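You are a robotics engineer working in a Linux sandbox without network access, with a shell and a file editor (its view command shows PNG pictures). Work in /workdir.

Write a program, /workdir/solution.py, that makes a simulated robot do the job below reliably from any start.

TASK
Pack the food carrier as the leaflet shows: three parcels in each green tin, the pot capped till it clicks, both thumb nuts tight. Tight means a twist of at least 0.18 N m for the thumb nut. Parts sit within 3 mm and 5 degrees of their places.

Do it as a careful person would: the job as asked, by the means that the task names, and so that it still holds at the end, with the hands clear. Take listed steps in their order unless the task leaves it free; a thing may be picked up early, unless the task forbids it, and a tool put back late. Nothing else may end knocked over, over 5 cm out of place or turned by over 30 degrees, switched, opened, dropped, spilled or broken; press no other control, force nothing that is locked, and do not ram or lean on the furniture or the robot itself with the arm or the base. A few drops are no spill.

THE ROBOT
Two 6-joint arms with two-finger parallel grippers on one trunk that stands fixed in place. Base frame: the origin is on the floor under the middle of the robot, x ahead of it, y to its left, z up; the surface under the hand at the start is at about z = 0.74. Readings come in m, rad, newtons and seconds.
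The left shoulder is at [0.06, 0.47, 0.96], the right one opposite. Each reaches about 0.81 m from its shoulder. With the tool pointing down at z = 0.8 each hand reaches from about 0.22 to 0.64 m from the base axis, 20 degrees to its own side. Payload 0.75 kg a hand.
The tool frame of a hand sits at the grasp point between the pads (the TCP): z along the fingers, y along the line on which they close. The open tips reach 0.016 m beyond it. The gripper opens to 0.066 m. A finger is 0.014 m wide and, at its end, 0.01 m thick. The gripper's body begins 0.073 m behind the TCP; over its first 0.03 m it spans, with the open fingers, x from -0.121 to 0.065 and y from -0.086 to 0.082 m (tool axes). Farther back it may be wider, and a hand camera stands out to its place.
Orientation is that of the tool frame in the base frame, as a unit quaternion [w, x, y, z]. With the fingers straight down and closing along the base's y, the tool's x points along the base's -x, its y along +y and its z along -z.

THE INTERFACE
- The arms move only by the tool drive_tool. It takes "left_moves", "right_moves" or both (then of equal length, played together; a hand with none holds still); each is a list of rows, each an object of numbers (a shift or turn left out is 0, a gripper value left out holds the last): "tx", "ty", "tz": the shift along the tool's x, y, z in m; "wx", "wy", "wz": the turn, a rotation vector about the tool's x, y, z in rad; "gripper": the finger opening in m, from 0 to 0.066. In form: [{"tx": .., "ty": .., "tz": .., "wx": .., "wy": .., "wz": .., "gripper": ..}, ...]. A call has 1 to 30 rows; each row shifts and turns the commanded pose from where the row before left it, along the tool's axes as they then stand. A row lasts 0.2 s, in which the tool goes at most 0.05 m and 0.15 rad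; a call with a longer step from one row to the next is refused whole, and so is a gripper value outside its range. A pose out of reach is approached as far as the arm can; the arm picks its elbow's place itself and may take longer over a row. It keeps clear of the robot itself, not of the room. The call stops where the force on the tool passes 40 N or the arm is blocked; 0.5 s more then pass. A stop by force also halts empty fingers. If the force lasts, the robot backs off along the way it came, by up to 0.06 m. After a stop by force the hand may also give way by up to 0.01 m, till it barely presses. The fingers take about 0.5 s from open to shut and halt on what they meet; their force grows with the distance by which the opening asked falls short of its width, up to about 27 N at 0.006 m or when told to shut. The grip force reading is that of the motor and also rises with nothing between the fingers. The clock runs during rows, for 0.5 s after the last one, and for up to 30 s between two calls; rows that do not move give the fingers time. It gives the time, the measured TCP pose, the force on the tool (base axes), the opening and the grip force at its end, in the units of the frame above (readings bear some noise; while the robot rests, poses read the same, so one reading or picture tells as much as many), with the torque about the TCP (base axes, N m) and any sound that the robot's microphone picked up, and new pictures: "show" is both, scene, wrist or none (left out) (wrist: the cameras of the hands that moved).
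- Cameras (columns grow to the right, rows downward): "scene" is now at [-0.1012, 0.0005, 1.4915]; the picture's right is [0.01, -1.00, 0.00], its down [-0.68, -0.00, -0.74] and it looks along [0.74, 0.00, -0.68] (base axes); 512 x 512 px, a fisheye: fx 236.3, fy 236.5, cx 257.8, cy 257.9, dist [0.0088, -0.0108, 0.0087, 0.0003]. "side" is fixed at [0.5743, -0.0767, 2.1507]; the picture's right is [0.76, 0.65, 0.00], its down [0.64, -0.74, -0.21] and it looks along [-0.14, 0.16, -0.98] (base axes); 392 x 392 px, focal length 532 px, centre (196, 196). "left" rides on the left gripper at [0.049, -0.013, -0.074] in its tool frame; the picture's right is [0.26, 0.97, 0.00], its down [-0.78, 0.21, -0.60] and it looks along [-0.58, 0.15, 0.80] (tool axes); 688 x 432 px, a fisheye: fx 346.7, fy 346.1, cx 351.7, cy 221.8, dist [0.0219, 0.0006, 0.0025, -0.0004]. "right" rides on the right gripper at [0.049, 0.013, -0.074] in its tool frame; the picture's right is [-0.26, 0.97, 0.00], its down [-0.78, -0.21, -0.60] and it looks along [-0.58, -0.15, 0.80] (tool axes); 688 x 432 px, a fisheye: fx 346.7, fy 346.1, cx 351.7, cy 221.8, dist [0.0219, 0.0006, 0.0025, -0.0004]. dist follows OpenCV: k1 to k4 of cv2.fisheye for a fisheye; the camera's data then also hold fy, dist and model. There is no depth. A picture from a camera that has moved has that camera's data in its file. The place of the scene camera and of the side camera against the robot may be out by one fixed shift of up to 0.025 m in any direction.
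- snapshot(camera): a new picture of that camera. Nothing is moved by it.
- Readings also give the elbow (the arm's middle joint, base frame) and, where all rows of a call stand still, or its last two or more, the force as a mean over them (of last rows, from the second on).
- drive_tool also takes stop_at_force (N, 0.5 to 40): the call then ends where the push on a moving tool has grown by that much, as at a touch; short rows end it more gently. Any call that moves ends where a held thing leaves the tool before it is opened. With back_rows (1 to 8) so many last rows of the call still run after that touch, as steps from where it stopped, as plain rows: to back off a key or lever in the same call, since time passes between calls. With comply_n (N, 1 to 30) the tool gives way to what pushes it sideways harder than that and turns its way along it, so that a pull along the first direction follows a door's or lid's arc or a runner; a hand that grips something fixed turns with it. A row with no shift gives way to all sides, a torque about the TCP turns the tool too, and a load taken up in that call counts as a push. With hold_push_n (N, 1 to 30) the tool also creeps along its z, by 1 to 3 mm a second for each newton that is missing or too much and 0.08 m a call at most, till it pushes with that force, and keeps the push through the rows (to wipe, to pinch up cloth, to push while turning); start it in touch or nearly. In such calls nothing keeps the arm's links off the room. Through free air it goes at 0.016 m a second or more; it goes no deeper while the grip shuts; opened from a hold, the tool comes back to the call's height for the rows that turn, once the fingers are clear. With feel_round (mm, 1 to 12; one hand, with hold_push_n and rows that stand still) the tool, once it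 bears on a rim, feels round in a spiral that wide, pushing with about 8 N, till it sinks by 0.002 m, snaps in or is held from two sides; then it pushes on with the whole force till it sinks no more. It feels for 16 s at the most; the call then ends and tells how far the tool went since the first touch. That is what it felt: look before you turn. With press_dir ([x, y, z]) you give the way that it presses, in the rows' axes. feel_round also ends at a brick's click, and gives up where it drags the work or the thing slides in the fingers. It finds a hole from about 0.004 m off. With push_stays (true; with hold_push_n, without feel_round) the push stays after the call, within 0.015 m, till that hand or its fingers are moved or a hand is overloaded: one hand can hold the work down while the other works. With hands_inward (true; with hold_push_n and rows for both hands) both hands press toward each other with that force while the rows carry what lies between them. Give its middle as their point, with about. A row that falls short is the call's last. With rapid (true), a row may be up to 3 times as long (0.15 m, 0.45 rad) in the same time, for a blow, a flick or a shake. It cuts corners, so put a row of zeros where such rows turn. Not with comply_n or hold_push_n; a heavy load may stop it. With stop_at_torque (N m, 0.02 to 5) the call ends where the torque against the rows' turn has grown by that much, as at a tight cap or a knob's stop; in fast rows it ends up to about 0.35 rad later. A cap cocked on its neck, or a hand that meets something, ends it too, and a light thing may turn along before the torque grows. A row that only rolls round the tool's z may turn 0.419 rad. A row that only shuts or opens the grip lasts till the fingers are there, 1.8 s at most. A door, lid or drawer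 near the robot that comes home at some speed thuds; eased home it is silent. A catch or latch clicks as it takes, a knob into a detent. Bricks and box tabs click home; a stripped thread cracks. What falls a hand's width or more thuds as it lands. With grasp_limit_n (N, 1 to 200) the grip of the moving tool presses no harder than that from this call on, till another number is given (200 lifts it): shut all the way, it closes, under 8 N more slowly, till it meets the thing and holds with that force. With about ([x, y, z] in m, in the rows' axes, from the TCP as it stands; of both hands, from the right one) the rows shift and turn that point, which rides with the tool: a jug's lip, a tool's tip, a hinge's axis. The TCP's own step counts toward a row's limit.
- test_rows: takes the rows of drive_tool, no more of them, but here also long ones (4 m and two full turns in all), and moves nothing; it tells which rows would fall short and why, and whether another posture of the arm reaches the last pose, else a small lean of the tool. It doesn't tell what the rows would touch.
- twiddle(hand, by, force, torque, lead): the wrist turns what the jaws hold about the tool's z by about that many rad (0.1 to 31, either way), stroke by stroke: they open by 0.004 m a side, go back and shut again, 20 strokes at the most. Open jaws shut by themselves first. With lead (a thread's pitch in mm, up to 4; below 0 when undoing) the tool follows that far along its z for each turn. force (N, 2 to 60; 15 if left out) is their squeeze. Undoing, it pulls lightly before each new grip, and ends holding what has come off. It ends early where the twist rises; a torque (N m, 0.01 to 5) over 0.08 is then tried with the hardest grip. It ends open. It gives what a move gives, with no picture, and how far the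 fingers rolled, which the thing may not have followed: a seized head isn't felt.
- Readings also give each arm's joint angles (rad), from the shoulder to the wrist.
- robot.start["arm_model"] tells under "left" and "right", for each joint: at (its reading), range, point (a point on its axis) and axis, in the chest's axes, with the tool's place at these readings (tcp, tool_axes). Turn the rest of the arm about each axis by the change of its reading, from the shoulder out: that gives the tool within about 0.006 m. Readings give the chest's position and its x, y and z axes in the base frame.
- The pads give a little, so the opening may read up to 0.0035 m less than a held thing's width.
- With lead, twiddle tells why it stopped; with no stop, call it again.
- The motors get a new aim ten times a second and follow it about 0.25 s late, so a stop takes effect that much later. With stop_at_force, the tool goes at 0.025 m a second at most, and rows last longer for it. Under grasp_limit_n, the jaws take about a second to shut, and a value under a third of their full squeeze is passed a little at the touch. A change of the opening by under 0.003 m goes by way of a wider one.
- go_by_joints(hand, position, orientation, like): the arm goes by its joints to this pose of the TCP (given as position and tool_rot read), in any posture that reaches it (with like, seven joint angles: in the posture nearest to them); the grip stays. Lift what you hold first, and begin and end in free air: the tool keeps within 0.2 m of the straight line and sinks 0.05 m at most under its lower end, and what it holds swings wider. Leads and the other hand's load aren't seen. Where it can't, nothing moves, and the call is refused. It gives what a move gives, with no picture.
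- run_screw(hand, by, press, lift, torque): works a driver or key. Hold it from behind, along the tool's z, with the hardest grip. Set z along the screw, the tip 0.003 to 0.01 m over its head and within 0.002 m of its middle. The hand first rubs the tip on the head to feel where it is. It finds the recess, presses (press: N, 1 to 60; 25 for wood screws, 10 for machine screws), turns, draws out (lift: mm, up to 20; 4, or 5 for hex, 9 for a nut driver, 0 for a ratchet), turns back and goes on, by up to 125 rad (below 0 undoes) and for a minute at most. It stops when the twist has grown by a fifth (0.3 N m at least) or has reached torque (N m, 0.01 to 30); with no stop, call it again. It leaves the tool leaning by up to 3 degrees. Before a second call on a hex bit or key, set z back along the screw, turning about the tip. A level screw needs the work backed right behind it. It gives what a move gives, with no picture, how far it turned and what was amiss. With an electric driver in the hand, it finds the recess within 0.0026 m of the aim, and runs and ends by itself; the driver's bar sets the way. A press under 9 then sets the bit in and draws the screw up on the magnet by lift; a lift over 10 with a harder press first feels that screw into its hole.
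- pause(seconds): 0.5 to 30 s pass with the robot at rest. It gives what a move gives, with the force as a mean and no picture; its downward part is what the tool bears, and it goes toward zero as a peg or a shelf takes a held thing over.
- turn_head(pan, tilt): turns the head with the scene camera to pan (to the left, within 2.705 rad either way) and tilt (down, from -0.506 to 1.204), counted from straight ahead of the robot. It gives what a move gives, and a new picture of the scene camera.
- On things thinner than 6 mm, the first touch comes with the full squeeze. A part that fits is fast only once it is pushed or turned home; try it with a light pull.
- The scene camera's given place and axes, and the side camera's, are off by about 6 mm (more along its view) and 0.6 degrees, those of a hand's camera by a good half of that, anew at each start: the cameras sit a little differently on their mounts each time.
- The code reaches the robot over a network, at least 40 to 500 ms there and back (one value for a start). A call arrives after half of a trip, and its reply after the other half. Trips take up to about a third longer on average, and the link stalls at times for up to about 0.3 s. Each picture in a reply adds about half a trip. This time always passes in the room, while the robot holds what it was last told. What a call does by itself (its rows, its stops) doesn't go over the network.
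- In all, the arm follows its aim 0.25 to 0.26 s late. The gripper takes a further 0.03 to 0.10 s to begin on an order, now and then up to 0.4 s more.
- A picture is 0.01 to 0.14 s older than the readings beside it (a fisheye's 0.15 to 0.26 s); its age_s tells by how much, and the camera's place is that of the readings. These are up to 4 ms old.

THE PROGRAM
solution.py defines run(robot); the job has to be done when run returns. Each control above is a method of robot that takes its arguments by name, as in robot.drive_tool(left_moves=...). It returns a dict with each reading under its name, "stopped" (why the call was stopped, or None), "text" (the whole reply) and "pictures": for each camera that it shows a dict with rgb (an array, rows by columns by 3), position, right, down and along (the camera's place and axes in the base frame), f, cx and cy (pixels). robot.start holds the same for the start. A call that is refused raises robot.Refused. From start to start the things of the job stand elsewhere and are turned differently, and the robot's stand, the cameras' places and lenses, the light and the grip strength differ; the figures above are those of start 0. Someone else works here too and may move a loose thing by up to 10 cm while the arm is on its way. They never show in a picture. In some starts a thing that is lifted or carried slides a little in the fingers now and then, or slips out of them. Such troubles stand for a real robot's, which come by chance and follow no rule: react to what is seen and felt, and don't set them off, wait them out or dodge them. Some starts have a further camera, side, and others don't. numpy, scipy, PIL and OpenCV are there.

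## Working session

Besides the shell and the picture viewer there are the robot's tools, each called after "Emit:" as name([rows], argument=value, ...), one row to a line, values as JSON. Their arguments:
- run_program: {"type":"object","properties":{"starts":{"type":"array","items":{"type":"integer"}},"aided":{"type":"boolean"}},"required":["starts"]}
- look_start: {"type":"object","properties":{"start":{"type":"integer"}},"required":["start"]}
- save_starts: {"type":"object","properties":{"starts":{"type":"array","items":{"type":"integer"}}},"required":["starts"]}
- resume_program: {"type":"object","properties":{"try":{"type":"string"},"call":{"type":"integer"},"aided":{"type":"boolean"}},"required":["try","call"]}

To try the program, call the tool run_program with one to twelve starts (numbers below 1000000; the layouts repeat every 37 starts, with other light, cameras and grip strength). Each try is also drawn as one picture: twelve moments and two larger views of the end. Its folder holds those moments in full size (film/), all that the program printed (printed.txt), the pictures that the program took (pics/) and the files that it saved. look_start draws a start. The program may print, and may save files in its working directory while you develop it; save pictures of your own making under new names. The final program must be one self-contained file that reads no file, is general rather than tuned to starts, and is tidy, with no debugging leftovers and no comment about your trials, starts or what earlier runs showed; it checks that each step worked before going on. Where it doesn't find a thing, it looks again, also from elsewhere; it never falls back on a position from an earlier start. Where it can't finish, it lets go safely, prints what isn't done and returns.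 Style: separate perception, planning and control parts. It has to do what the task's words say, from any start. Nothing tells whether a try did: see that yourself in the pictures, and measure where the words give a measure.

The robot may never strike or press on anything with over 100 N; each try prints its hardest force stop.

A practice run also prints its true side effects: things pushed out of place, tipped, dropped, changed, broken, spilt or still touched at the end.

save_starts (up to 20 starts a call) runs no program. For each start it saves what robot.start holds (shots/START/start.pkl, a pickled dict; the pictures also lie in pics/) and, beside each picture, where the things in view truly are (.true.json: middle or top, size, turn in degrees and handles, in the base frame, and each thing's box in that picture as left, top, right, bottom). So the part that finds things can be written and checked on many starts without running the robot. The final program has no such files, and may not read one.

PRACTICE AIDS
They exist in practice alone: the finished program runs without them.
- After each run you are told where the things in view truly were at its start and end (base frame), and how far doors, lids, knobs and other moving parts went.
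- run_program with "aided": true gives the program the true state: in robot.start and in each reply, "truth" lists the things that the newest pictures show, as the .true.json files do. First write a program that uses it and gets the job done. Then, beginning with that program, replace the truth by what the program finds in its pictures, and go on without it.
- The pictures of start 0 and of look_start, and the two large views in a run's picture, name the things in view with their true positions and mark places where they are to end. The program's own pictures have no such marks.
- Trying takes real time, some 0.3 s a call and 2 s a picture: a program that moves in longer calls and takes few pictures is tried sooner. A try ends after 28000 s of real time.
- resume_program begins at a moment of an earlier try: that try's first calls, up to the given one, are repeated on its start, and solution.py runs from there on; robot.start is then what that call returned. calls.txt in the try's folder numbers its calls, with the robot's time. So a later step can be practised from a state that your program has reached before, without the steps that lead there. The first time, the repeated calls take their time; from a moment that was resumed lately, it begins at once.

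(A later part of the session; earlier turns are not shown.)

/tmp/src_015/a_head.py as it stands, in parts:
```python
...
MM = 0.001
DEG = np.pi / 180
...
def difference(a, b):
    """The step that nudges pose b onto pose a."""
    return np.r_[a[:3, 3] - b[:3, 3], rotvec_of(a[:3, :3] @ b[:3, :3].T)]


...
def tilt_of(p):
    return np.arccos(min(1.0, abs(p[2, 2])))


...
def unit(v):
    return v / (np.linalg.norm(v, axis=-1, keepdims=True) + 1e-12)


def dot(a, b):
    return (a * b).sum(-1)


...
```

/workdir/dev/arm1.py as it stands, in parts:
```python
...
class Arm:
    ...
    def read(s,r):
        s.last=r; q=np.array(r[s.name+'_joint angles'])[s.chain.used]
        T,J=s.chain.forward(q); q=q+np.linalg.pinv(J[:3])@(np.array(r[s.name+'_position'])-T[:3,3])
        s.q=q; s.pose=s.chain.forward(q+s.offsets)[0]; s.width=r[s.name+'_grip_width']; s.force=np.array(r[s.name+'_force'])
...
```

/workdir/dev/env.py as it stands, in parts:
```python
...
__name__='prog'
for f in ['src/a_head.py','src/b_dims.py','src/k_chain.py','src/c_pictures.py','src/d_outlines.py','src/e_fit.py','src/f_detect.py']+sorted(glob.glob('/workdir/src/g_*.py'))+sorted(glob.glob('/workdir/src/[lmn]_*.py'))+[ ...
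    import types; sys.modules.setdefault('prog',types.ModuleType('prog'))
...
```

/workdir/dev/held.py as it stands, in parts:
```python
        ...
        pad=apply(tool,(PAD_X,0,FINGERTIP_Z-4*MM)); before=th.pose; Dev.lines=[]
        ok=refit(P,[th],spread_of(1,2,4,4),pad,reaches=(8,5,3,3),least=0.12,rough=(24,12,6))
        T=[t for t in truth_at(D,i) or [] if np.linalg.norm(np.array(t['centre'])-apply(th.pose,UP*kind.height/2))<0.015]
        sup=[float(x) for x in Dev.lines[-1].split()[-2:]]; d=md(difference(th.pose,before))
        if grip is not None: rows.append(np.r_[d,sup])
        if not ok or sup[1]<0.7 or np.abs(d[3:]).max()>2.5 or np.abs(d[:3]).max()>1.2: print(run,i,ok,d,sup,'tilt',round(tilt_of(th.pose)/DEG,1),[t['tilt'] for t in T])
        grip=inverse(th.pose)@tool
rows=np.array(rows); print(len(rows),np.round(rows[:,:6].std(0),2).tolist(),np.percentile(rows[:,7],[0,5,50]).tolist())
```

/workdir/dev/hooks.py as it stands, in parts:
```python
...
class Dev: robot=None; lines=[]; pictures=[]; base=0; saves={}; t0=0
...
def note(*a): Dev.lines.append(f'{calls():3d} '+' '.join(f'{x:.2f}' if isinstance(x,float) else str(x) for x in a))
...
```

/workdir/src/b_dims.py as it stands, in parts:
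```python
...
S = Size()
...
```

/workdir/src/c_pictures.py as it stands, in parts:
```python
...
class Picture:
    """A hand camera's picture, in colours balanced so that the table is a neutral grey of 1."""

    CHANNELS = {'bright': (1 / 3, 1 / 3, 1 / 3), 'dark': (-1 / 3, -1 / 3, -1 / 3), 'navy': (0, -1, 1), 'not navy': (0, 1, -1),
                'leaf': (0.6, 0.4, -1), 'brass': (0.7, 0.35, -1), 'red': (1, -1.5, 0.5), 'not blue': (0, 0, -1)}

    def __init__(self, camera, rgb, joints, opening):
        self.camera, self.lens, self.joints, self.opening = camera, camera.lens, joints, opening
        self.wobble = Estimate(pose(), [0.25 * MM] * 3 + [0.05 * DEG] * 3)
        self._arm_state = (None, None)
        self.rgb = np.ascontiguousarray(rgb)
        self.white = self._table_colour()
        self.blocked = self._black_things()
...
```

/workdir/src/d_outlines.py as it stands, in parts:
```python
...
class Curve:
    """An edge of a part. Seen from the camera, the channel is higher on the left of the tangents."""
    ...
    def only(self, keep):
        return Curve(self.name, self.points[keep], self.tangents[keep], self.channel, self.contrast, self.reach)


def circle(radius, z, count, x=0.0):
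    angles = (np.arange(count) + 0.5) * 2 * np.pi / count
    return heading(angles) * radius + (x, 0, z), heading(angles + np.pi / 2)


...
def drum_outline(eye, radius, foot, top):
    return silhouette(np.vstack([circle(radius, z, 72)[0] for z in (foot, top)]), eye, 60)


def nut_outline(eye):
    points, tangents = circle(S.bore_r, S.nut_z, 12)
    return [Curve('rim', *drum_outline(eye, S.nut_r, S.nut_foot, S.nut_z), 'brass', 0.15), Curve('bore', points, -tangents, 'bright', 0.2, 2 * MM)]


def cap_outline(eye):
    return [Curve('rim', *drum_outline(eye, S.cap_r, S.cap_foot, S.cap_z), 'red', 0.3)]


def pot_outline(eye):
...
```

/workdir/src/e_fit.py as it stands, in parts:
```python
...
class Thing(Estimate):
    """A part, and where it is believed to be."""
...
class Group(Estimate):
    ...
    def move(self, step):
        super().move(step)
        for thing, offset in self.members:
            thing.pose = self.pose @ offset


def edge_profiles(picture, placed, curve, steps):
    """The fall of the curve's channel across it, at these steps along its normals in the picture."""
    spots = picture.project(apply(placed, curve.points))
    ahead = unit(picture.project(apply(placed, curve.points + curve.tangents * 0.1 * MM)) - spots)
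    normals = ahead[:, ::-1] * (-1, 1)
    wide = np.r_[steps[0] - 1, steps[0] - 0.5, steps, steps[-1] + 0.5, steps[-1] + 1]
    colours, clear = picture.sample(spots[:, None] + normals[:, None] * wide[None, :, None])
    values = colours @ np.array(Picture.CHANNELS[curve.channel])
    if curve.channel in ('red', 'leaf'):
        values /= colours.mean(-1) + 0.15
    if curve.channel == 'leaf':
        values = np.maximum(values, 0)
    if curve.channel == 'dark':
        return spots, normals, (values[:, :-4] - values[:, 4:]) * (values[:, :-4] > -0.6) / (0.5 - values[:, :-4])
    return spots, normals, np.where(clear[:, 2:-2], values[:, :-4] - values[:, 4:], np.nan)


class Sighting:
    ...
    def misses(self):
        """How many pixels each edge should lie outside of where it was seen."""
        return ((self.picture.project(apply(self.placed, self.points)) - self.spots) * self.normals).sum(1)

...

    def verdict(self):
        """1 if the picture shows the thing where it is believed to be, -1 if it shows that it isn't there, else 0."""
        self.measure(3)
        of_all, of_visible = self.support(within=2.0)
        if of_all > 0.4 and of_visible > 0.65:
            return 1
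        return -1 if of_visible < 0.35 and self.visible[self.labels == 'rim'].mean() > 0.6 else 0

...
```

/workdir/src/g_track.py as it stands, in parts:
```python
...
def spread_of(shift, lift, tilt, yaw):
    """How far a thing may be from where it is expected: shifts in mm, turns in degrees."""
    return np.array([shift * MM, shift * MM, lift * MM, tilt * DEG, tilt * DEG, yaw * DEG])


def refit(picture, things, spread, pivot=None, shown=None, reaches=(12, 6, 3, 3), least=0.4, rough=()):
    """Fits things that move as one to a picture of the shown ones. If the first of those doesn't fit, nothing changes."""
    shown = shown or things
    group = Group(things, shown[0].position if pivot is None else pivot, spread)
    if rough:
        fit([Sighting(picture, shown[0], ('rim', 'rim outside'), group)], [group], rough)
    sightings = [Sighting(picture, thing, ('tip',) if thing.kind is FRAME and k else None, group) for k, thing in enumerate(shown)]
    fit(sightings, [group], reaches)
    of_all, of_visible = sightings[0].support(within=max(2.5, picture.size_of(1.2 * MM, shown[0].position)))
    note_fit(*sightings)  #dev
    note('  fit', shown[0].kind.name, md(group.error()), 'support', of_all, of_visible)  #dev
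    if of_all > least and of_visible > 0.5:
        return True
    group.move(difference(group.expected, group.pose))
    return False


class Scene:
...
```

View /workdir/v/a.png

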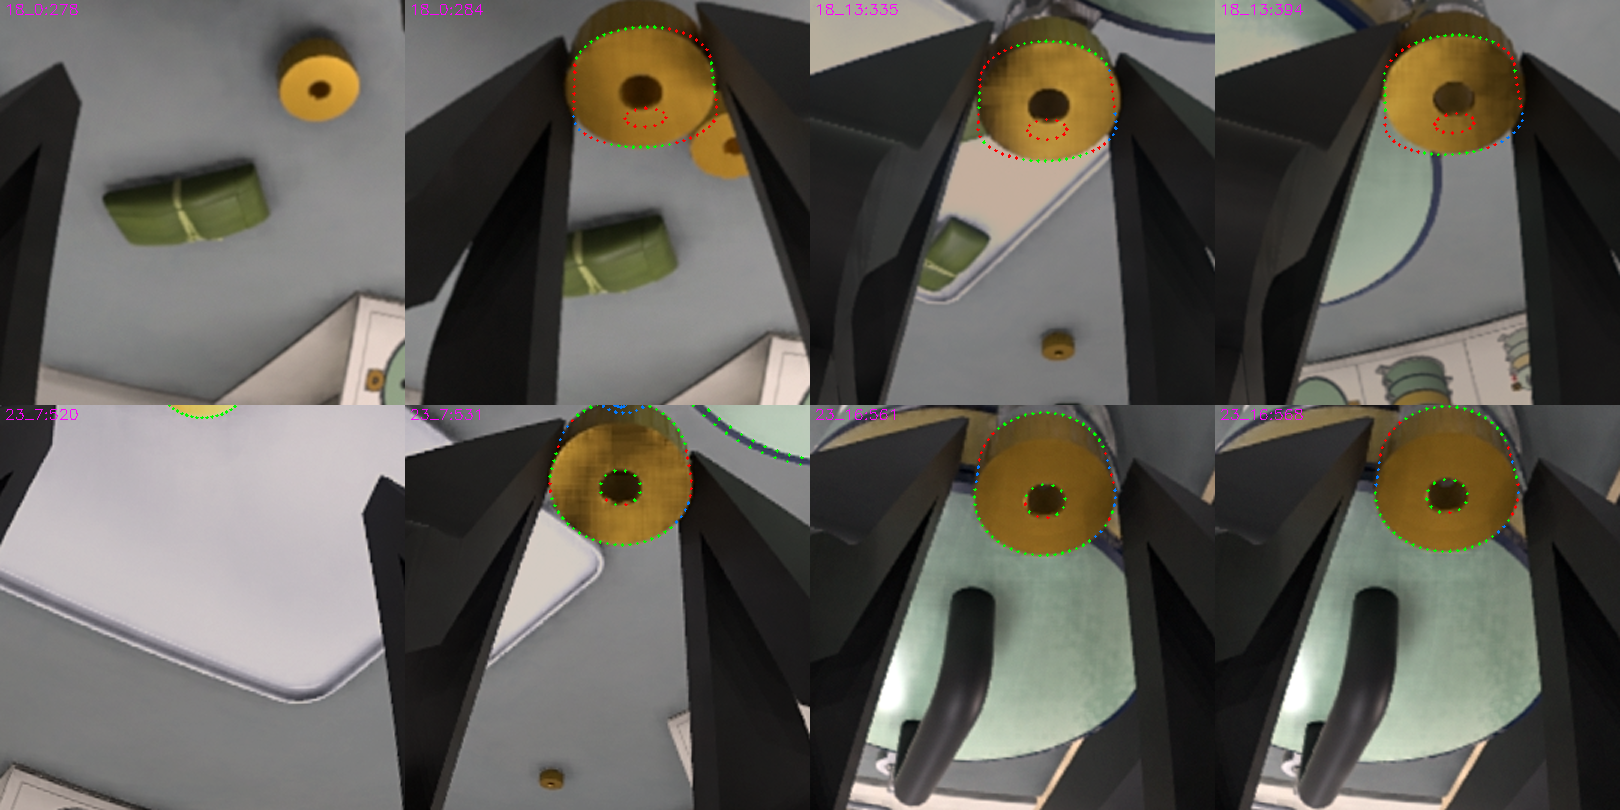

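```bash
cd /workdir && export OMP_NUM_THREADS=1 OPENBLAS_NUM_THREADS=1 && cat dev/shape.py; python3 - <<'E'
s=open('src/d_outlines.py').read()
a=s.index("def nut_outline"); b=s.index("def cap_outline")
s=s[:a]+'''def nut_outline(eye):
    """On the near side, the bright top also stands out against the darker flank."""
    top, (points, tangents) = Curve('top', *circle(S.nut_r, S.nut_z, 48), 'brass', 0.15, 2 * MM), circle(S.bore_r, S.nut_z, 16)
    flank_shows = dot(unit(top.points * (1, 1, 0)), unit(eye - top.points)) > 0.2
    return [Curve('rim', *drum_outline(eye, S.nut_r, S.nut_foot, S.nut_z), 'brassy', 0.2), top.only(flank_shows),
            Curve('bore', points, -tangents, 'bright', 0.2, 2 * MM)]


'''+s[b:]
open('src/d_outlines.py','w').write(s)
s=open('src/c_pictures.py').read()
s=s.replace("'brass': (0.7, 0.35, -1),","'brass': (0.7, 0.35, -1), 'brassy': (0.7, 0.35, -1),")
open('src/c_pictures.py','w').write(s)
s=open('src/e_fit.py').read()
s=s.replace("in ('red', 'leaf'):","in ('red', 'leaf', 'brassy'):")
open('src/e_fit.py','w').write(s)
E
```

```text
# fits a kind's dimensions to close pictures: shape.py KIND dim,dim,... [write]
exec(open('/workdir/dev/env.py').read())
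import re,os
from scipy.sparse import lil_matrix
from scipy.sparse.linalg import lsqr
kind=globals()[sys.argv[1]]; dims=[d for d in sys.argv[2].split(',') if d]
RUNS=os.environ.get('RUNS','13_0,13_7,13_13,13_19').split(',')
names={'carrier frame':FRAME,'ribbed tin':GREEN_TIN,'sauce tin':SAUCE_TIN,'carrier lid':LID,'steamed leaf parcel':PARCEL,'chilli paste pot':POT,'pot cap':CAP,'thumb nut':NUT}
data=[]  # (run, tag, sighting)
for run in RUNS:
    D=run_data(run); job=job_at(D,0); r,s=run.split('_'); static=None
    for line in open(f'/workdir/runs/{int(r):03d}_start{s}/notes.txt'):
        m=re.match(r' *(\d+) (?:shot )?(side|far|near|at|shut|held|seen) '+kind.name+r' \[',line)
        if not m: continue
        i,tag=int(m[1]),m[2]; P=pic(D,job,i); p0=[p for n,p in P.state if n==kind.name][0]
        T=[t for t in truth_at(D,i) or [] if names.get(t['name']) is kind and flat_distance(np.array(t['centre']),p0[:3,3])<0.012]
        if not T or abs(T[0]['centre'][2]-kind.height/2-p0[2,3])>0.05: continue
        t=T[0]; P.wobble.spread=np.array([.4*MM]*3+[.08*DEG]*3)
        if tag in('shut','held'):
            if tag=='held' and 'shot' in line and t['centre'][2]-kind.height/2<0.75: continue
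            if t['tilt']>1 or ('shot' not in line and not fresh): continue
            fresh=False
            if 'shot' in line and static is not None: p0=static.pose
            th=Thing(kind,upright(*p0[:2,3],t['centre'][2]-kind.height/2,yaw_of(p0)),np.array([5*MM,5*MM,.6*MM,.6*DEG,.6*DEG,5*DEG]))
            if tag=='held' and 'shot' in line:
                prev=data[-1][2]; th.pose=P.tool@inverse(prev.picture.tool)@prev.thing.pose
        else:
            if static is None or flat_distance(static.position,p0[:3,3])>0.01: static=Thing(kind,upright(*p0[:2,3],round((t['centre'][2]-kind.height/2-.74)/.004)*.004+.74,yaw_of(p0)),np.array([5*MM,5*MM,.2*MM,.1*DEG,.1*DEG,5*DEG]))
            th=static; fresh=True
        sg=Sighting(P,th); fit([sg],[th,P.wobble],(14,8,5,3)); data.append((run,tag,sg))
def pts(sg): return np.vstack([c.points for c in sg.thing.curves(sg.picture)])
free=list({id(e):e for _,_,sg in data for e in (sg.thing,sg.picture.wobble)}.values()); place={id(e):6*k for k,e in enumerate(free)}; n=6*len(free)
start={d:getattr(S,d) for d in dims}
for it in range(7 if dims else 1):
    H=np.zeros((n+len(dims),)*2); g=np.zeros(n+len(dims))
    for e in free:
        k=place[id(e)]; H[k:k+6,k:k+6]+=np.diag(e.spread**-2.); g[k:k+6]+=e.error()/e.spread**2
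    for j,d in enumerate(dims): H[n+j,n+j]+=(3*MM)**-2; g[n+j]+=(getattr(S,d)-start[d])/(3*MM)**2
    for _,_,sg in data:
        sg.measure(8 if it<2 else 4); r=sg.misses(); w=sg.weights/(1+(r/(3 if it<2 else 1.5))**2)**2/1.5**2; J=np.zeros((len(r),len(g))); base=sg.points
        for e in (sg.thing,sg.picture.wobble):
            p=e.pose
            for c in range(6):
                e.pose=nudged(p,np.eye(6)[c]*1e-5); J[:,place[id(e)]+c]=(sg.misses()-r)/1e-5
            e.pose=p
        for j,d in enumerate(dims):
            v=getattr(S,d); setattr(S,d,v+5e-5); q=pts(sg); setattr(S,d,v)
            if len(q)==len(base): sg.points=q; J[:,n+j]=np.clip((sg.misses()-r)/5e-5,-8000,8000); sg.points=base
        H+=J.T@(J*w[:,None]); g+=J.T@(w*r)
    st=-np.linalg.solve(H,g)
    for e in free: e.move(st[place[id(e)]:place[id(e)]+6])
    for j,d in enumerate(dims): setattr(S,d,getattr(S,d)+st[n+j])
sd=np.sqrt(np.diag(np.linalg.inv(H)))[n:]
print({d:f'{getattr(S,d)*1e3:.2f}+-{e*1e3:.2f}' for d,e in zip(dims,sd)},len(data))
ims=[]
for tag in ('side','far','seen','near','at','shut','held'):
    sgs=[sg for _,t,sg in data if t==tag]
    if not sgs: continue
    out=[]
    for sg in sgs: sg.measure(4)
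    for lab in sorted(set(np.concatenate([sg.labels for sg in sgs]))):
        r=np.concatenate([sg.misses()[(sg.labels==lab)&(sg.weights>.25)] for sg in sgs]); vis=sum((sg.visible&(sg.labels==lab)).sum() for sg in sgs)
        if len(r): out.append(f'{lab} {np.median(r):.2f}/{np.median(np.abs(r))*1.48:.2f}/{len(r)/max(vis,1):.2f}')
    print(tag,len(sgs),' | '.join(out),'zerr',np.round(np.mean([sg.thing.error()[2] for sg in sgs])*1e3,2),'wob',np.round(np.sqrt(np.mean([np.sum(sg.picture.wobble.error()[:3]**2) for sg in sgs]))*1e3,2))
for run,tag,sg in data:
    if tag in os.environ.get('SHOW','at,held').split(','):
        note_fit(sg); ims.append(shown(sg.picture,1,(200,20,500,290) if kind not in ROUND_PARTS else (120,0,688,300)))
sheet(ims[:int(os.environ.get('N',8))],4 if kind not in ROUND_PARTS else 3)
if 'write' in sys.argv:
    s=open('/workdir/src/b_dims.py').read()
    for d in dims: s=re.sub(rf'    {d}: float = [-\d.]+',f'    {d}: float = {getattr(S,d)*1e3:.2f}',s)
    open('/workdir/src/b_dims.py','w').write(s)
```

```bash
cd /workdir && export OMP_NUM_THREADS=1 OPENBLAS_NUM_THREADS=1 && RUNS=13_0,13_7,13_13,13_19,18_0,18_4,18_13,18_19,23_7,23_16 N=12 python3 dev/shape.py NUT nut_r,nut_z,nut_foot,bore_r write && python3 dev/held.py NUT 18_0 18_13 18_19 18_4 23_7 23_16
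```

```text
{'nut_r': '13.12+-0.03', 'nut_z': '13.66+-0.22', 'nut_foot': '2.92+-0.26', 'bore_r': '3.77+-0.02'} 96
side 4 bore -0.58/0.86/1.00 | rim 0.18/0.49/0.95 | top 0.34/0.51/1.00 zerr 0.16 wob 0.39
far 4 bore -0.33/0.65/1.00 | rim -0.43/1.16/0.96 | top -0.80/1.18/1.00 zerr 0.16 wob 0.27
seen 26 bore -0.06/0.35/0.99 | rim 0.03/0.49/0.97 | top -0.04/0.27/0.98 zerr 0.01 wob 0.28
near 29 bore -0.04/0.53/0.96 | rim -0.01/0.38/0.98 | top 0.09/0.29/0.94 zerr 0.03 wob 0.33
at 3 bore 0.10/0.38/0.91 | rim -0.41/0.67/0.97 | top -0.06/0.19/1.00 zerr 0.21 wob 0.46
shut 3 bore 0.08/0.23/0.83 | rim -0.22/0.54/0.93 | top 0.05/0.18/1.00 zerr 0.48 wob 0.25
held 27 bore 0.10/0.63/0.93 | rim 0.14/0.42/0.90 | top -0.07/0.27/0.72 zerr -0.28 wob 0.18
18_0 284 True [  0.8  -0.2  -1.5  11.4 -20.5  -0.6] [0.72, 0.77] tilt 0.4 [0]
18_13 335 True [-0.8  0.   0.1 -0.9  3.1 -0.1] [0.7, 0.84] tilt 0.4 [0]
23_16 597 True [-0.6 -0.2  0.1 -1.3  2.6 -1. ] [0.63, 0.83] tilt 4.6 [4]
48 [0.25, 0.16, 0.29, 0.55, 0.91, 0.5] [0.73, 0.82, 0.875]
```

View /workdir/v/a.png

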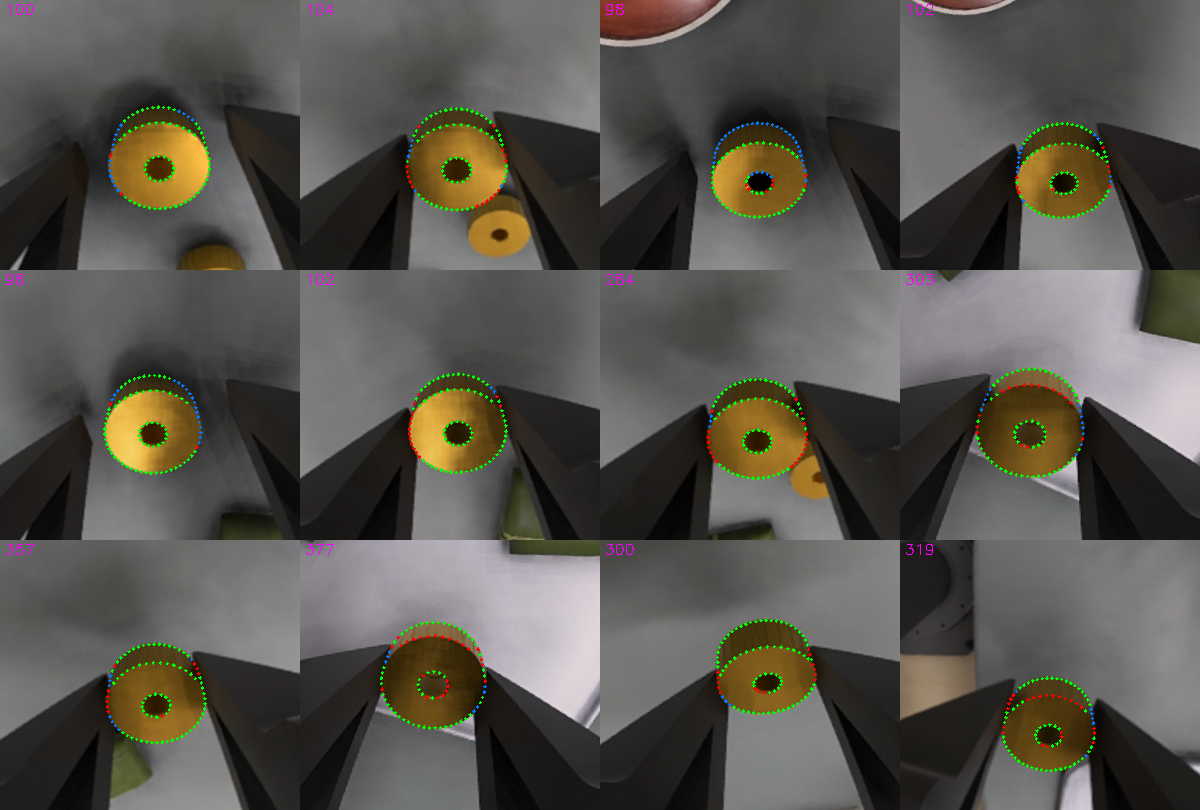

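```bash
cd /workdir && export OMP_NUM_THREADS=1 OPENBLAS_NUM_THREADS=1 && for k in POT CAP LID GREEN_TIN SAUCE_TIN; do echo $k; python3 dev/held.py $k 18_0 18_13 18_19 18_4 23_7 23_9 23_16; done; grep -hE "held pot|packed pot|held cap|packed cap" runs/023_start{7,9,16}/notes.txt | cut -c1-150
```

```text
POT
18_0 189 True [ 2.8  1.1  2.6  2.  -6.9  0.1] [0.72, 0.81] tilt 6.7 [1]
18_0 191 True [-3.  -1.1 -2.2 -1.9  6.8 -0.1] [0.87, 0.88] tilt 7.0 [0, 7]
23_7 403 True [-0.1  0.  -6.5  0.   0.  -0.3] [0.85, 0.93] tilt 0.6 [0, 1]
23_16 404 True [-3.7 -1.6  2.9 -4.7  6.8 -1. ] [0.8, 0.86] tilt 9.1 [1]
23_16 406 True [ 4.   1.9 -2.2  4.7 -6.9  1. ] [0.9, 0.96] tilt 8.0 [0, 8]
28 [1.29, 0.55, 1.53, 1.36, 2.59, 0.28] [0.81, 0.8235, 0.94]
CAP
18_0 213 True [ 0.  -0.1 -0.1 -0.  -0.  -2.7] [0.95, 0.97] tilt 1.2 [0]
18_13 227 True [ 0.2 -0.3 -0.3 -3.3 -1.6 -1.3] [0.93, 0.98] tilt 4.3 [2]
18_4 223 True [ 0.4 -1.4  0.1  5.5  1.4  1.6] [0.88, 0.93] tilt 4.7 [0]
18_4 232 True [ 0.1  0.1  0.1  2.7  1.6 -0.9] [0.9, 0.9] tilt 3.9 [0, 1, 5]
23_16 433 True [ 1.3  0.9  0.2 -4.7  4.9 -0.9] [0.87, 0.93] tilt 7.1 [2]
23_16 452 True [-0.2  1.3 -0.1 -5.5 -0.  -1.4] [0.82, 0.86] tilt 6.0 [5]
23_16 454 True [ 0.1 -1.1  0.4  5.   0.4  1.2] [0.92, 0.96] tilt 5.5 [1]
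24 [0.29, 0.42, 0.27, 2.16, 1.25, 0.9] [0.71, 0.826, 0.93]
LID
18_13 275 True [-0.6 -1.4  0.1 -3.2  0.9  0.3] [0.53, 0.94] tilt 3.3 [3]
20 [0.19, 0.43, 0.14, 0.93, 0.32, 0.32] [0.88, 0.8895000000000001, 0.98]
GREEN_TIN
18_19 91 False [ 0.  0.  0.  0.  0. -0.] [0.0, 0.0] tilt 3.8 []
42 [0.16, 0.09, 0.16, 0.08, 0.12, 0.1] [0.86, 0.86, 0.965]
SAUCE_TIN
23_7 346 True [ 2.   0.9 -1.4  0.6 -1.4 -2.3] [0.41, 1.0] tilt 2.3 [2]
21 [0.44, 0.24, 0.32, 0.2, 0.32, 0.5] [0.82, 0.83, 0.96]
377 held pot [ 473.3 -181.   775.3] yaw 12.8 tilt 0.4 err [ 1.4 -2.   0.3] yaw -80.2 truetilt 0
381 held pot [290.4  -2.4 762.5] yaw 163.5 tilt 0.5 err [ 3.3 -0.3 -0.5] yaw -80.5 truetilt 0
397 held pot [289.4   0.8 779.3] yaw 164.1 tilt 0.4 err [ 4.4 -0.2  0.3] yaw -79.9 truetilt 0
400 held pot [286.3 343.8 872.3] yaw -116.7 tilt 1.4 err [ 6.3 -0.8  0.3] yaw -80.7 truetilt 1
403 held pot [288.9 343.3 840.5] yaw -116.9 tilt 0.6 err [ 5.8 -0.7  0.5] yaw -79.9 truetilt 1
406 held pot [287.1 344.3 828.3] yaw -116.4 tilt 0.3 err [ 6.1 -0.7  0.3] yaw -79.4 truetilt 0
411 packed pot [287.5 344.4 826.8] yaw -116.8 tilt 0.1 err [ 6.5 -0.6 -0.2] yaw -79.8 truetilt 0 [-0.   0.3 -0.7  0.2 -0.2  0. ]
424 held cap [ 313.1 -197.9  774.5] yaw -4.2 tilt 5.0 err [ 3.5 -0.7  0.4] yaw 80.8 truetilt 0
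427 held cap [289.8  -3.  759.3] yaw 56.8 tilt 1.0 err [3.8 1.  0.3] yaw 81.8 truetilt 4
443 held cap [289.8  -3.3 778. ] yaw 53.9 tilt 5.3 err [ 4.9 -1.7 -0. ] yaw 79.9 truetilt 1
446 held cap [286.5 343.7 886. ] yaw 121.5 tilt 1.1 err [ 7.5 -0.2  1. ] yaw 78.5 truetilt 5
448 held cap [286.4 343.2 864.7] yaw 122.1 tilt 0.3 err [ 7.3 -0.8  0.7] yaw 77.1 truetilt 5
457 packed cap [288.1 343.1 846.8] yaw 123.2 tilt 2.1 err [ 6.  -0.7 -0.2] yaw 77.2 truetilt 0 [ 0.6 -1.2  1.4 -1.8 -1.   0. ]
465 packed cap [288.2 343.3 845.8] yaw 123.2 tilt 0.8 err [ 6.2 -0.6 -0.2] yaw 77.2 truetilt 0 [ 0.7 -1.   0.4 -0.7 -0.4  0. ]
415 held pot [ 287.2 -318.2  775.3] yaw -16.5 tilt 0.3 err [ 1.2 -1.2  1.3] yaw -65.5 truetilt 0
419 held pot [262.9   9.2 751.9] yaw 103.5 tilt 1.1 err [ 3.9 -1.5  0.9] yaw -65.5 truetilt 1
435 held pot [263.   12.7 773.7] yaw 103.2 tilt 0.3 err [ 4.  -1.3 -0.3] yaw -64.8 truetilt 0
438 held pot [331.1 106.  872.5] yaw 4.6 tilt 0.6 err [ 5.1 -0.9  0.5] yaw -65.4 truetilt 1
441 held pot [332.2 103.7 846.4] yaw 4.3 tilt 0.4 err [ 5.2 -1.3  0.4] yaw -64.7 truetilt 1
447 held pot [330.7 105.1 827.9] yaw 4.8 tilt 0.2 err [ 5.8 -0.8 -0.1] yaw -65.2 truetilt 1
452 packed pot [330.6 105.3 825.4] yaw 4.6 tilt 0.2 err [ 5.5 -0.7 -1.6] yaw -65.4 truetilt 0 [-0.6  0.5 -2.   0.1 -0.2  0. ]
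466 held cap [ 672.2 -261.3  776.1] yaw 12.6 tilt 1.6 err [ 2.1 -3.4 -0.9] yaw -70.4 truetilt 0
469 held cap [289.7 -14.6 756.1] yaw 71.2 tilt 1.6 err [ 3.6 -1.5  0.1] yaw -70.8 truetilt 3
487 held cap [293.1  -8.7 774.1] yaw 72.2 tilt 0.2 err [ 4.1 -0.7 -0.9] yaw -70.8 truetilt 0
491 held cap [330.4 107.1 885.5] yaw -175.3 tilt 1.4 err [ 4.3 -0.8 -0.5] yaw -70.3 truetilt 0
493 held cap [330.9 105.3 863.7] yaw -175.7 tilt 0.2 err [ 4.9 -0.7 -0.3] yaw -70.7 truetilt 1
500 packed cap [330.6 104.2 846.2] yaw -175.4 tilt 3.0 err [ 4.7 -1.6 -0.8] yaw -71.4 truetilt 0 [-0.1 -1.   2.1 -2.7  1.5 -0. ]
509 packed cap [331.4 103.8 845.3] yaw -175.4 tilt 3.7 err [ 4.5 -0.9 -0.7] yaw -71.4 truetilt 0 [ 0.7 -1.5  1.2 -3.6  1.5 -0. ]
382 held pot [ 285.6 -216.4  776.3] yaw 27.9 tilt 0.6 err [-0.5 -0.4  0.3] yaw 21.9 truetilt 0
385 held pot [250.9 -26.5 760. ] yaw -91.4 tilt 0.5 err [-2.1 -1.5 -0. ] yaw 21.6 truetilt 0
401 held pot [251.2 -24.  780.8] yaw -91.5 tilt 0.1 err [-1.8  0.1 -0.2] yaw 21.5 truetilt 0
404 held pot [280.9 211.3 876.9] yaw -175.0 tilt 8.9 err [-4.5 -0.5  2.7] yaw 21.0 truetilt 1
406 held pot [291.7 216.1 843.3] yaw -173.5 tilt 8.0 err [-2.7  0.   0.2] yaw 22.5 truetilt 8
411 held pot [286.6 213.9 827.3] yaw -174.4 tilt 0.6 err [-2.3 -0.2  0.3] yaw 21.6 truetilt 0
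416 packed pot [286.7 213.9 826.1] yaw -174.1 tilt 0.4 err [-2.3 -0.2 -0.9] yaw 21.9 truetilt 0 [-0.6  0.  -1.   0.3 -0.1  0. ]
430 held cap [ 366.9 -239.1  774.2] yaw -10.0 tilt 2.0 err [-1.3 -0.1 -0.8] yaw 84.0 truetilt 0
433 held cap [289.  -14.3 759. ] yaw 20.2 tilt 7.2 err [ 0.4  0.1 -1. ] yaw 85.2 truetilt 2
449 held cap [286.6 -12.2 777.1] yaw 17.6 tilt 5.2 err [-1.3 -1.6  0.1] yaw 83.6 truetilt 0
452 held cap [286.3 215.  884.6] yaw 4.8 tilt 6.2 err [-2.7 -0.5 -0.4] yaw 82.8 truetilt 5
454 held cap [287.1 213.  865.3] yaw 7.1 tilt 5.3 err [-2.9 -1.5  0.3] yaw 84.1 truetilt 1
461 packed cap [285.7 214.3 846.9] yaw 5.9 tilt 2.1 err [-3.2 -0.5 -0.1] yaw 84.9 truetilt 0 [-0.6  0.9  2.2 -2.3  0.8  0. ]
470 packed cap [286.4 213.8 845.8] yaw 5.9 tilt 2.6 err [-2.6  0.  -0.2] yaw 84.9 truetilt 0 [-0.2  0.4  1.2 -2.9  0.3  0. ]
```

```bash
cd /workdir && ./pv.py 4 1.2 crop=180,0,510,300 18_0:189 23_16:401,404,406 23_7:424,446 23_16:433,452
```

```text
(no output)
```

View /workdir/v/a.png

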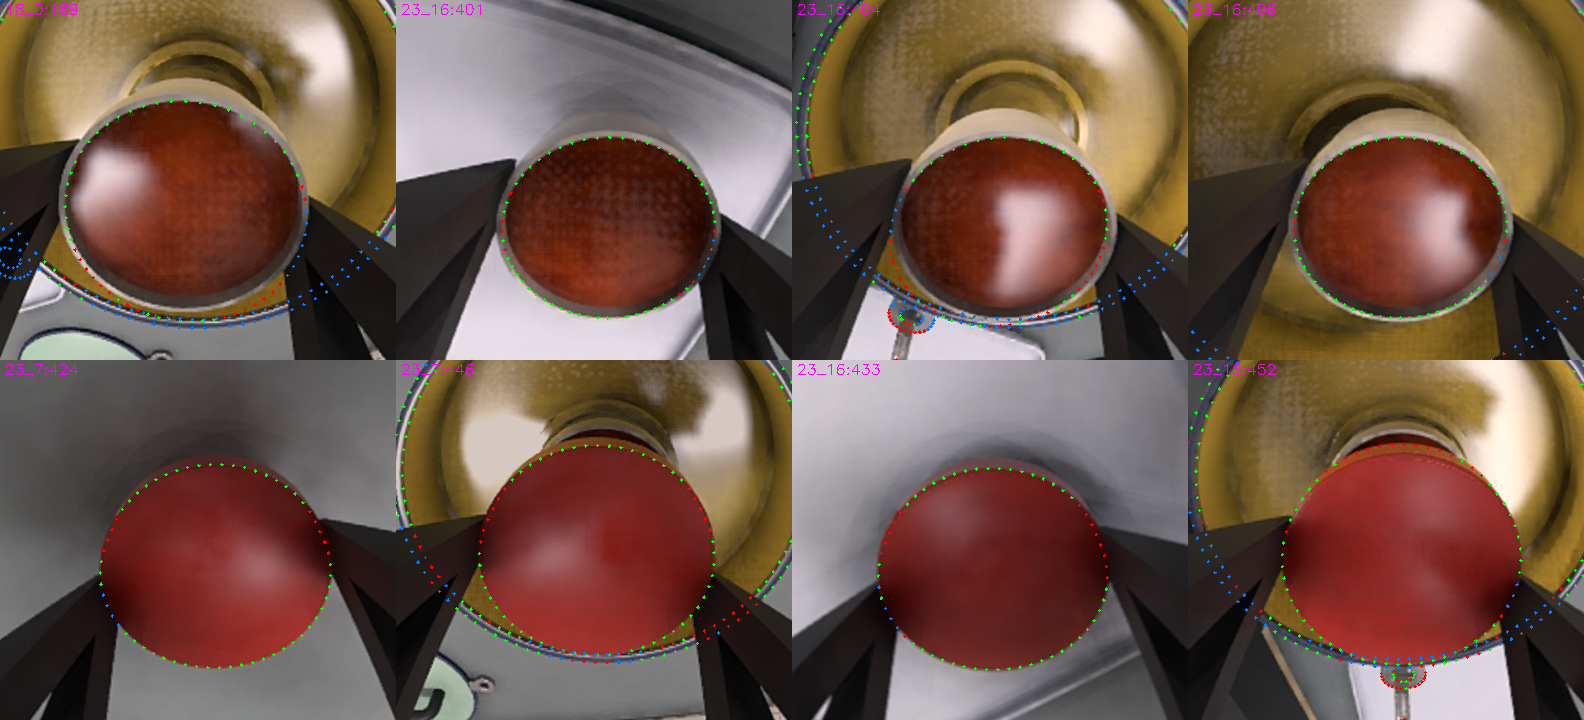

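```bash
cd /workdir && export OMP_NUM_THREADS=1 OPENBLAS_NUM_THREADS=1 && python3 - <<'E'
s=open('src/g_track.py').read()
s=s.replace('''"""Fits things that move as one to a picture of the shown ones. If the first of those doesn't fit, nothing changes."""''',
'''"""Fits things that move as one to a picture of the shown ones. Returns how well the first of those fits; at 0, nothing has changed."""''')
s=s.replace('''        return True
    group.move(difference(group.expected, group.pose))
    return False

''','''        return sightings[0].quality()
    group.move(difference(group.expected, group.pose))
    return 0.0


# Ever larger ways in which a held thing may have slid, each with the pixels over which its edges are first sought.
SLIDES = [(spread_of(0.5, 0.5, 0.4, 0.5), ()), (spread_of(1, 1.5, 0.5, 3), (16, 8)), (spread_of(1, 2, 4, 4), (24, 12, 6)),
          (spread_of(3, 6, 12, 12), (60, 40, 24, 12, 6))]


def refit_held(picture, thing, pad):
    """Fits a thing that is held at the pad to a picture. A larger slide is believed only if it fits clearly better."""
    expected, best = thing.pose, 0.0
    for spread, rough in SLIDES:
        trial = Thing(thing.kind, expected)
        quality = refit(picture, [trial], spread, pad, reaches=(5, 3, 3), least=0.12, rough=rough)
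        note('    slide', float(quality))  #dev
        if quality > 1.2 * best:
            thing.pose, best = trial.pose, quality
    return best > 0

''')
open('src/g_track.py','w').write(s)
s=open('src/e_fit.py').read()
s=s.replace('''    def verdict(self):''','''    def quality(self):
        """The share of all edges that fit, with the close fits counting most."""
        return np.mean((self.weights > 0.25) * np.exp(-(self.misses() / 1.5) ** 2))

    def verdict(self):''')
open('src/e_fit.py','w').write(s)
s=open('dev/held.py').read()
s=s.replace("ok=refit(P,[th],spread_of(1,2,4,4),pad,reaches=(8,5,3,3),least=0.12,rough=(24,12,6))","ok=refit_held(P,th,pad)")
s=s.replace("sup=[float(x) for x in Dev.lines[-1].split()[-2:]];","sup=[float(l.split()[-1]) for l in Dev.lines if 'slide' in l];")
s=s.replace("if not ok or sup[1]<0.7 or np.abs(d[3:]).max()>2.5 or np.abs(d[:3]).max()>1.2:","if not ok or np.abs(d[3:]).max()>2.5 or np.abs(d[:3]).max()>1.2 or min([abs(t['tilt']-tilt_of(th.pose)/DEG) for t in T] or [0])>3:")
s=s.replace("np.percentile(rows[:,7],[0,5,50])","np.percentile(rows[:,6:].max(1),[0,5,50])")
open('dev/held.py','w').write(s)
E
(for k in POT CAP NUT LID; do echo $k; python3 dev/held.py $k 18_0 18_13 18_19 18_4 23_7 23_9 23_16; done > /tmp/a.txt 2>&1 &
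for k in GREEN_TIN SAUCE_TIN PARCEL; do echo $k; python3 dev/held.py $k 23_2 23_5 23_7 23_9 23_10 23_16; done > /tmp/b.txt 2>&1; wait); cat /tmp/a.txt /tmp/b.txt
```

```text
POT
23_7 403 True [-0.2  0.1 -6.3  0.   0.  -0.3] [0.0, 0.79, 0.81, 0.82] tilt 0.6 [0, 1]
28 [0.07, 0.06, 1.18, 0.06, 0.06, 0.05] [0.68, 0.727, 0.845]
CAP
18_13 201 True [ 0.  0.  0. -0.  0.  0.] [0.78, 0.79, 0.78, 0.77] tilt 3.5 [0]
18_13 204 True [ 0.1  0.1 -0.1 -0.  -0.   0. ] [0.74, 0.73, 0.73, 0.75] tilt 0.7 [4]
18_19 252 True [ 0.   0.  -0.1 -0.   0.   0. ] [0.69, 0.67, 0.68, 0.67] tilt 5.8 [0]
18_19 255 True [ 0.1 -0.  -0.2 -0.2 -0.4 -0. ] [0.73, 0.71, 0.71, 0.65] tilt 1.2 [7]
18_19 257 True [ 0.1 -0.1 -0.2 -0.2 -0.3  0. ] [0.73, 0.7, 0.73, 0.68] tilt 0.1 [5]
18_4 232 True [-0.1  0.1 -0.3  0.2 -0.2  0. ] [0.56, 0.54, 0.62, 0.47] tilt 8.8 [0, 1, 5]
23_7 424 True [ 0.1  0.  -0.1  0.   0.   0. ] [0.69, 0.69, 0.65, 0.68] tilt 5.0 [0]
23_7 427 True [ 0.1  0.2 -0.2 -0.  -0.   0. ] [0.67, 0.69, 0.68, 0.65] tilt 0.8 [4]
23_7 443 True [ 0.1 -0.1 -0.2 -0.2  0.1 -0. ] [0.69, 0.69, 0.7, 0.71] tilt 5.1 [1]
23_7 446 True [-0.  -0.1  0.1 -0.1 -0.1 -0. ] [0.71, 0.73, 0.71, 0.7] tilt 1.2 [5]
23_7 448 True [-0.  -0.1  0.1 -0.1 -0.2 -0. ] [0.72, 0.75, 0.72, 0.76] tilt 0.5 [5]
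23_16 449 True [-0.  -0.  -0.1  0.   0.   0. ] [0.67, 0.67, 0.67, 0.67] tilt 5.2 [0]
23_16 452 True [-0.   0.1  0.2 -0.2  0.1  0. ] [0.64, 0.66, 0.65, 0.68] tilt 0.6 [5]
23_16 454 True [-0.1  0.  -0.  -0.3  0.2  0. ] [0.71, 0.73, 0.72, 0.73] tilt 5.7 [1]
24 [0.08, 0.13, 0.14, 0.22, 0.19, 0.02] [0.61, 0.623, 0.74]
NUT
18_0 284 True [  0.8  -0.2  -1.5  11.3 -20.6  -1.1] [0.24, 0.28, 0.72, 0.73] tilt 0.3 [0]
48 [0.12, 0.09, 0.15, 0.19, 0.26, 0.03] [0.4, 0.557, 0.705]
LID
18_13 275 True [-0.5 -2.   0.5 -1.9  1.1  0.3] [0.46, 0.45, 0.47, 0.48] tilt 2.0 [3]
20 [0.18, 0.48, 0.19, 0.51, 0.31, 0.08] [0.25, 0.25, 0.45]
GREEN_TIN
36 [0.11, 0.1, 0.11, 0.08, 0.1, 0.11] [0.27, 0.2775, 0.34]
SAUCE_TIN
23_7 346 True [ 1.8  0.6 -1.2  0.5 -1.  -1.4] [0.29, 0.3, 0.29, 0.3] tilt 1.9 [2]
9 [0.57, 0.25, 0.4, 0.18, 0.34, 0.47] [0.29, 0.29, 0.37]
PARCEL
23_2 310 True [ 0.   0.6  0.2  2.7 -1.3  0.7] [0.33, 0.35, 0.46, 0.47] tilt 3.1 [0]
23_5 306 True [ 0.3 -0.1 -2.2 -0.3 -0.7  0. ] [0.37, 0.61, 0.68, 0.62] tilt 1.3 [2]
23_9 263 True [ 0.4  0.   0.  -0.  -0.1  0. ] [0.37, 0.36, 0.4, 0.41] tilt 4.0 [0]
23_9 266 True [ 0.8 -0.2  0.9 -1.3 -5.3  1.6] [0.39, 0.42, 0.46, 0.43] tilt 5.4 [4]
23_16 125 True [-0.1  0.4  1.6  2.2 -1.1  0.2] [0.49, 0.54, 0.56, 0.6] tilt 2.8 [0]
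92 [0.15, 0.19, 0.36, 0.47, 0.63, 0.24] [0.38, 0.45, 0.605]
```

```bash
cd /workdir && awk '$1>=306 && $1<=326' runs/023_start2/notes.txt | cut -c1-170; awk '$1>=318 && $1<=330' runs/023_start7/notes.txt | cut -c1-170
```

```text
306 test ok
307   l p [420.9 141.  853. ] e [-1.5 -0.3  0.9 -0.6  0.2  0. ] F [ 1.  -1.6  4.3] w 28.50 
308   fit parcel [ 0.1  0.  -0.3 -0.5 -0.5  0.1] support 0.66 0.86
308 held parcel [421.2 139.6 835.6] yaw 86.0 tilt 1.2 err [ 3.1 -2.2  1.1] yaw 0.0 truetilt 0
308   fit green tin [ 0.6  0.4 -0.   0.  -0.  -0. ] support 0.32 0.97
308 base green tin [388.2 143.  785.5] yaw 85.9 tilt 0.1 err [ 3.3 -2.   0.5] yaw -0.1 truetilt 0
309   l p [423.5 141.6 832.2] e [ 0.5  0.   0.4 -0.2 -0.1  0.2] F [-7.8  7.5  2.3] w 28.50 
310   fit parcel [-0.6  0.4  1.8 -5.4  1.4 -2. ] support 0.30 0.44
310   fit parcel [-1.9  2.2  7.1 -6.4 25.2 -7.1] support 0.33 0.57
310 held parcel [419.5 142.3 822.5] yaw 81.0 tilt 26.0 err [3.1 0.  8.2] yaw -5.0 truetilt 0
310   fit green tin [ 0.1 -0.4  0.   0.  -0.  -0. ] support 0.29 1.00
310 base green tin [388.3 142.6 785.5] yaw 85.9 tilt 0.1 err [ 3.4 -2.4  0.5] yaw -0.1 truetilt 0
311   l p [418.4 137.4 820.4] e [-4.5 -1.1 -0.4  0.8  0.4 -1.1] F [-7.7  6.5  7.6] w 28.50 
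312   l p [421.1 137.5 819.6] e [-1.8 -1.  -1.2 -0.2  0.   0.2] F [-4.8  3.3  5.7] w 28.50 
313   l p [422.6 138.6 820.7] e [-0.3  0.1 -0.1  0.3  0.  -0.3] F [-5.   1.7  6.4] w 28.50 
314   l p [422.8 138.5 817.7] e [-0.1  0.1  4.8  0.2 -0.4 -0.2] F [-11.3   5.5  17.2] w 28.40 
315   l p [424.4 138.5 814.9] e [ 1.5  0.1  2.1 -0.1 -0.2 -0.3] F [-14.3  12.4  17.4] w 28.40 
316   l p [426.1 138.3 814.6] e [ 3.2 -0.1  1.8 -0.3 -0.4 -0. ] F [-11.2   7.8  17.3] w 30.00 
317   l p [425.4 138.9 850.8] e [-0.7  0.6 -8.8  0.3  0.7  0.3] F [  1.5  -3.1 -11.8] w 29.50 
318 test ok
319   l p [407.  151.8 938.1] e [ 3.3  3.1 -6.3 -0.4  0.6  1.2] F [ 0.5 -1.3  2.5] w 34.00 
320   fit green tin [-2.8  1.6  0.   0.   0.   0.9] support 0.01 0.02
321 test ok
322   l p [ 377.8  149.3 1032.9] e [-1.3 -1.1 -0.7  0.2  0.2  0. ] F [ 13.9 -13.1   1.5] w 34.20 
323   fit green tin [ 2.8 -3.9  0.  -0.   0.   0.6] support 0.00 0.00
324 test ok
325   l p [ 392.1  136.3 1031.5] e [ 0.8  0.2 -2.2  0.1  0.2  0.1] F [ 14.2 -16.6   3.1] w 34.50 
326   fit green tin [ 2.  -0.7 -0.   0.   0.   0.7] support 0.00 0.00
326 TROUBLE the carrier is not where it was
318   fit parcel [ 0.   0.4  0.1  0.   0.1 -0.2] support 0.59 0.78
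318 held parcel [254.4 349.9 836.1] yaw 77.7 tilt 1.3 err [6.4 1.1 0.6] yaw -0.3 truetilt 1
318   fit green tin [ 0.7  0.1  0.1  0.  -0.  -0. ] support 0.33 0.86
318 base green tin [288.  344.7 785. ] yaw 78.3 tilt 0.2 err [ 7.  -0.4  0. ] yaw -0.7 truetilt 0
319   l p [257.8 352.  837.6] e [-0.1 -1.2  0.1 -0.5 -0.  -0. ] F [2.8 1.1 5.2] w 28.10 
320   fit parcel [ -1.3   1.4   1.7 -10.  -11.6  -0.6] support 0.44 0.54
320 held parcel [254.7 349.7 816. ] yaw 76.8 tilt 15.4 err [6.  1.2 2.2] yaw -2.2 truetilt 1
320   fit green tin [ 0.2 -0.2  0.1  0.  -0.   0. ] support 0.44 0.83
320 base green tin [288.1 344.4 785.1] yaw 78.3 tilt 0.2 err [ 7.2 -0.6  0.1] yaw -0.7 truetilt 0
321   l p [262.5 350.5 831.5] e [ 1.2  0.4  0.7  0.1 -0.4  0.6] F [-7.7  1.3  0.6] w 28.10 
322   l p [260.5 350.5 830.7] e [-0.8  0.4 -0.1  0.2  0.3 -0.4] F [2.5 1.3 4.7] w 28.10 
323   l p [261.  350.3 831. ] e [-0.3  0.3  0.2  0.2 -0.3  0.3] F [2.7 0.  4.1] w 28.10 
324   l p [259.8 350.4 825.4] e [-1.4  0.4  2.6 -0.3  0.7  0.1] F [-8.5  5.5 21. ] w 28.10 
325   l p [260.2 350.4 825.3] e [-1.1  0.4  2.5 -0.4  0.5 -0.1] F [-7.6  5.5 29.9] w 28.10 
326   l p [257.  351.2 824. ] e [-4.3  1.1  1.2 -0.4  0.7 -1. ] F [-1.6  0.4 -3.6] w 30.20 stopped in row 2 (left hand): the force on the tool passed its limit at 47 N (t
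327   l p [259.  351.3 872.2] e [ 2.   0.1  3.3 -0.4 -0.3  0.2] F [ 0.   0.1 -7.6] w 30.20 
328 test ok
329   l p [306.1 348.2 946.1] e [ 0.7  2.4  3.  -0.3 -0.3  0.3] F [1.4 0.  4.8] w 66.10 
330   fit green tin [-0.5 -0.1 -0.  -0.  -0.  -0.1] support 0.77 1.00
330 frame frame [287.1 344.2 739.4] yaw 78.2 tilt 0.1 err [ 6.1 -0.8 -0.6] yaw -0.8 truetilt 0
330   fit parcel [-5.1  0.2  0.1 -0.   0.   0.4] support 0.80 0.98
330 packed parcel [248.7 351.7 789.8] yaw 78.7 tilt 0.2 err [ 5.8 -0.3  0.3] yaw -0.3 truetilt 0 [-4.6  0.2  0.1  0.   0.   0.5]
330 == checkpoint step 9 t  cpu 60.95
```

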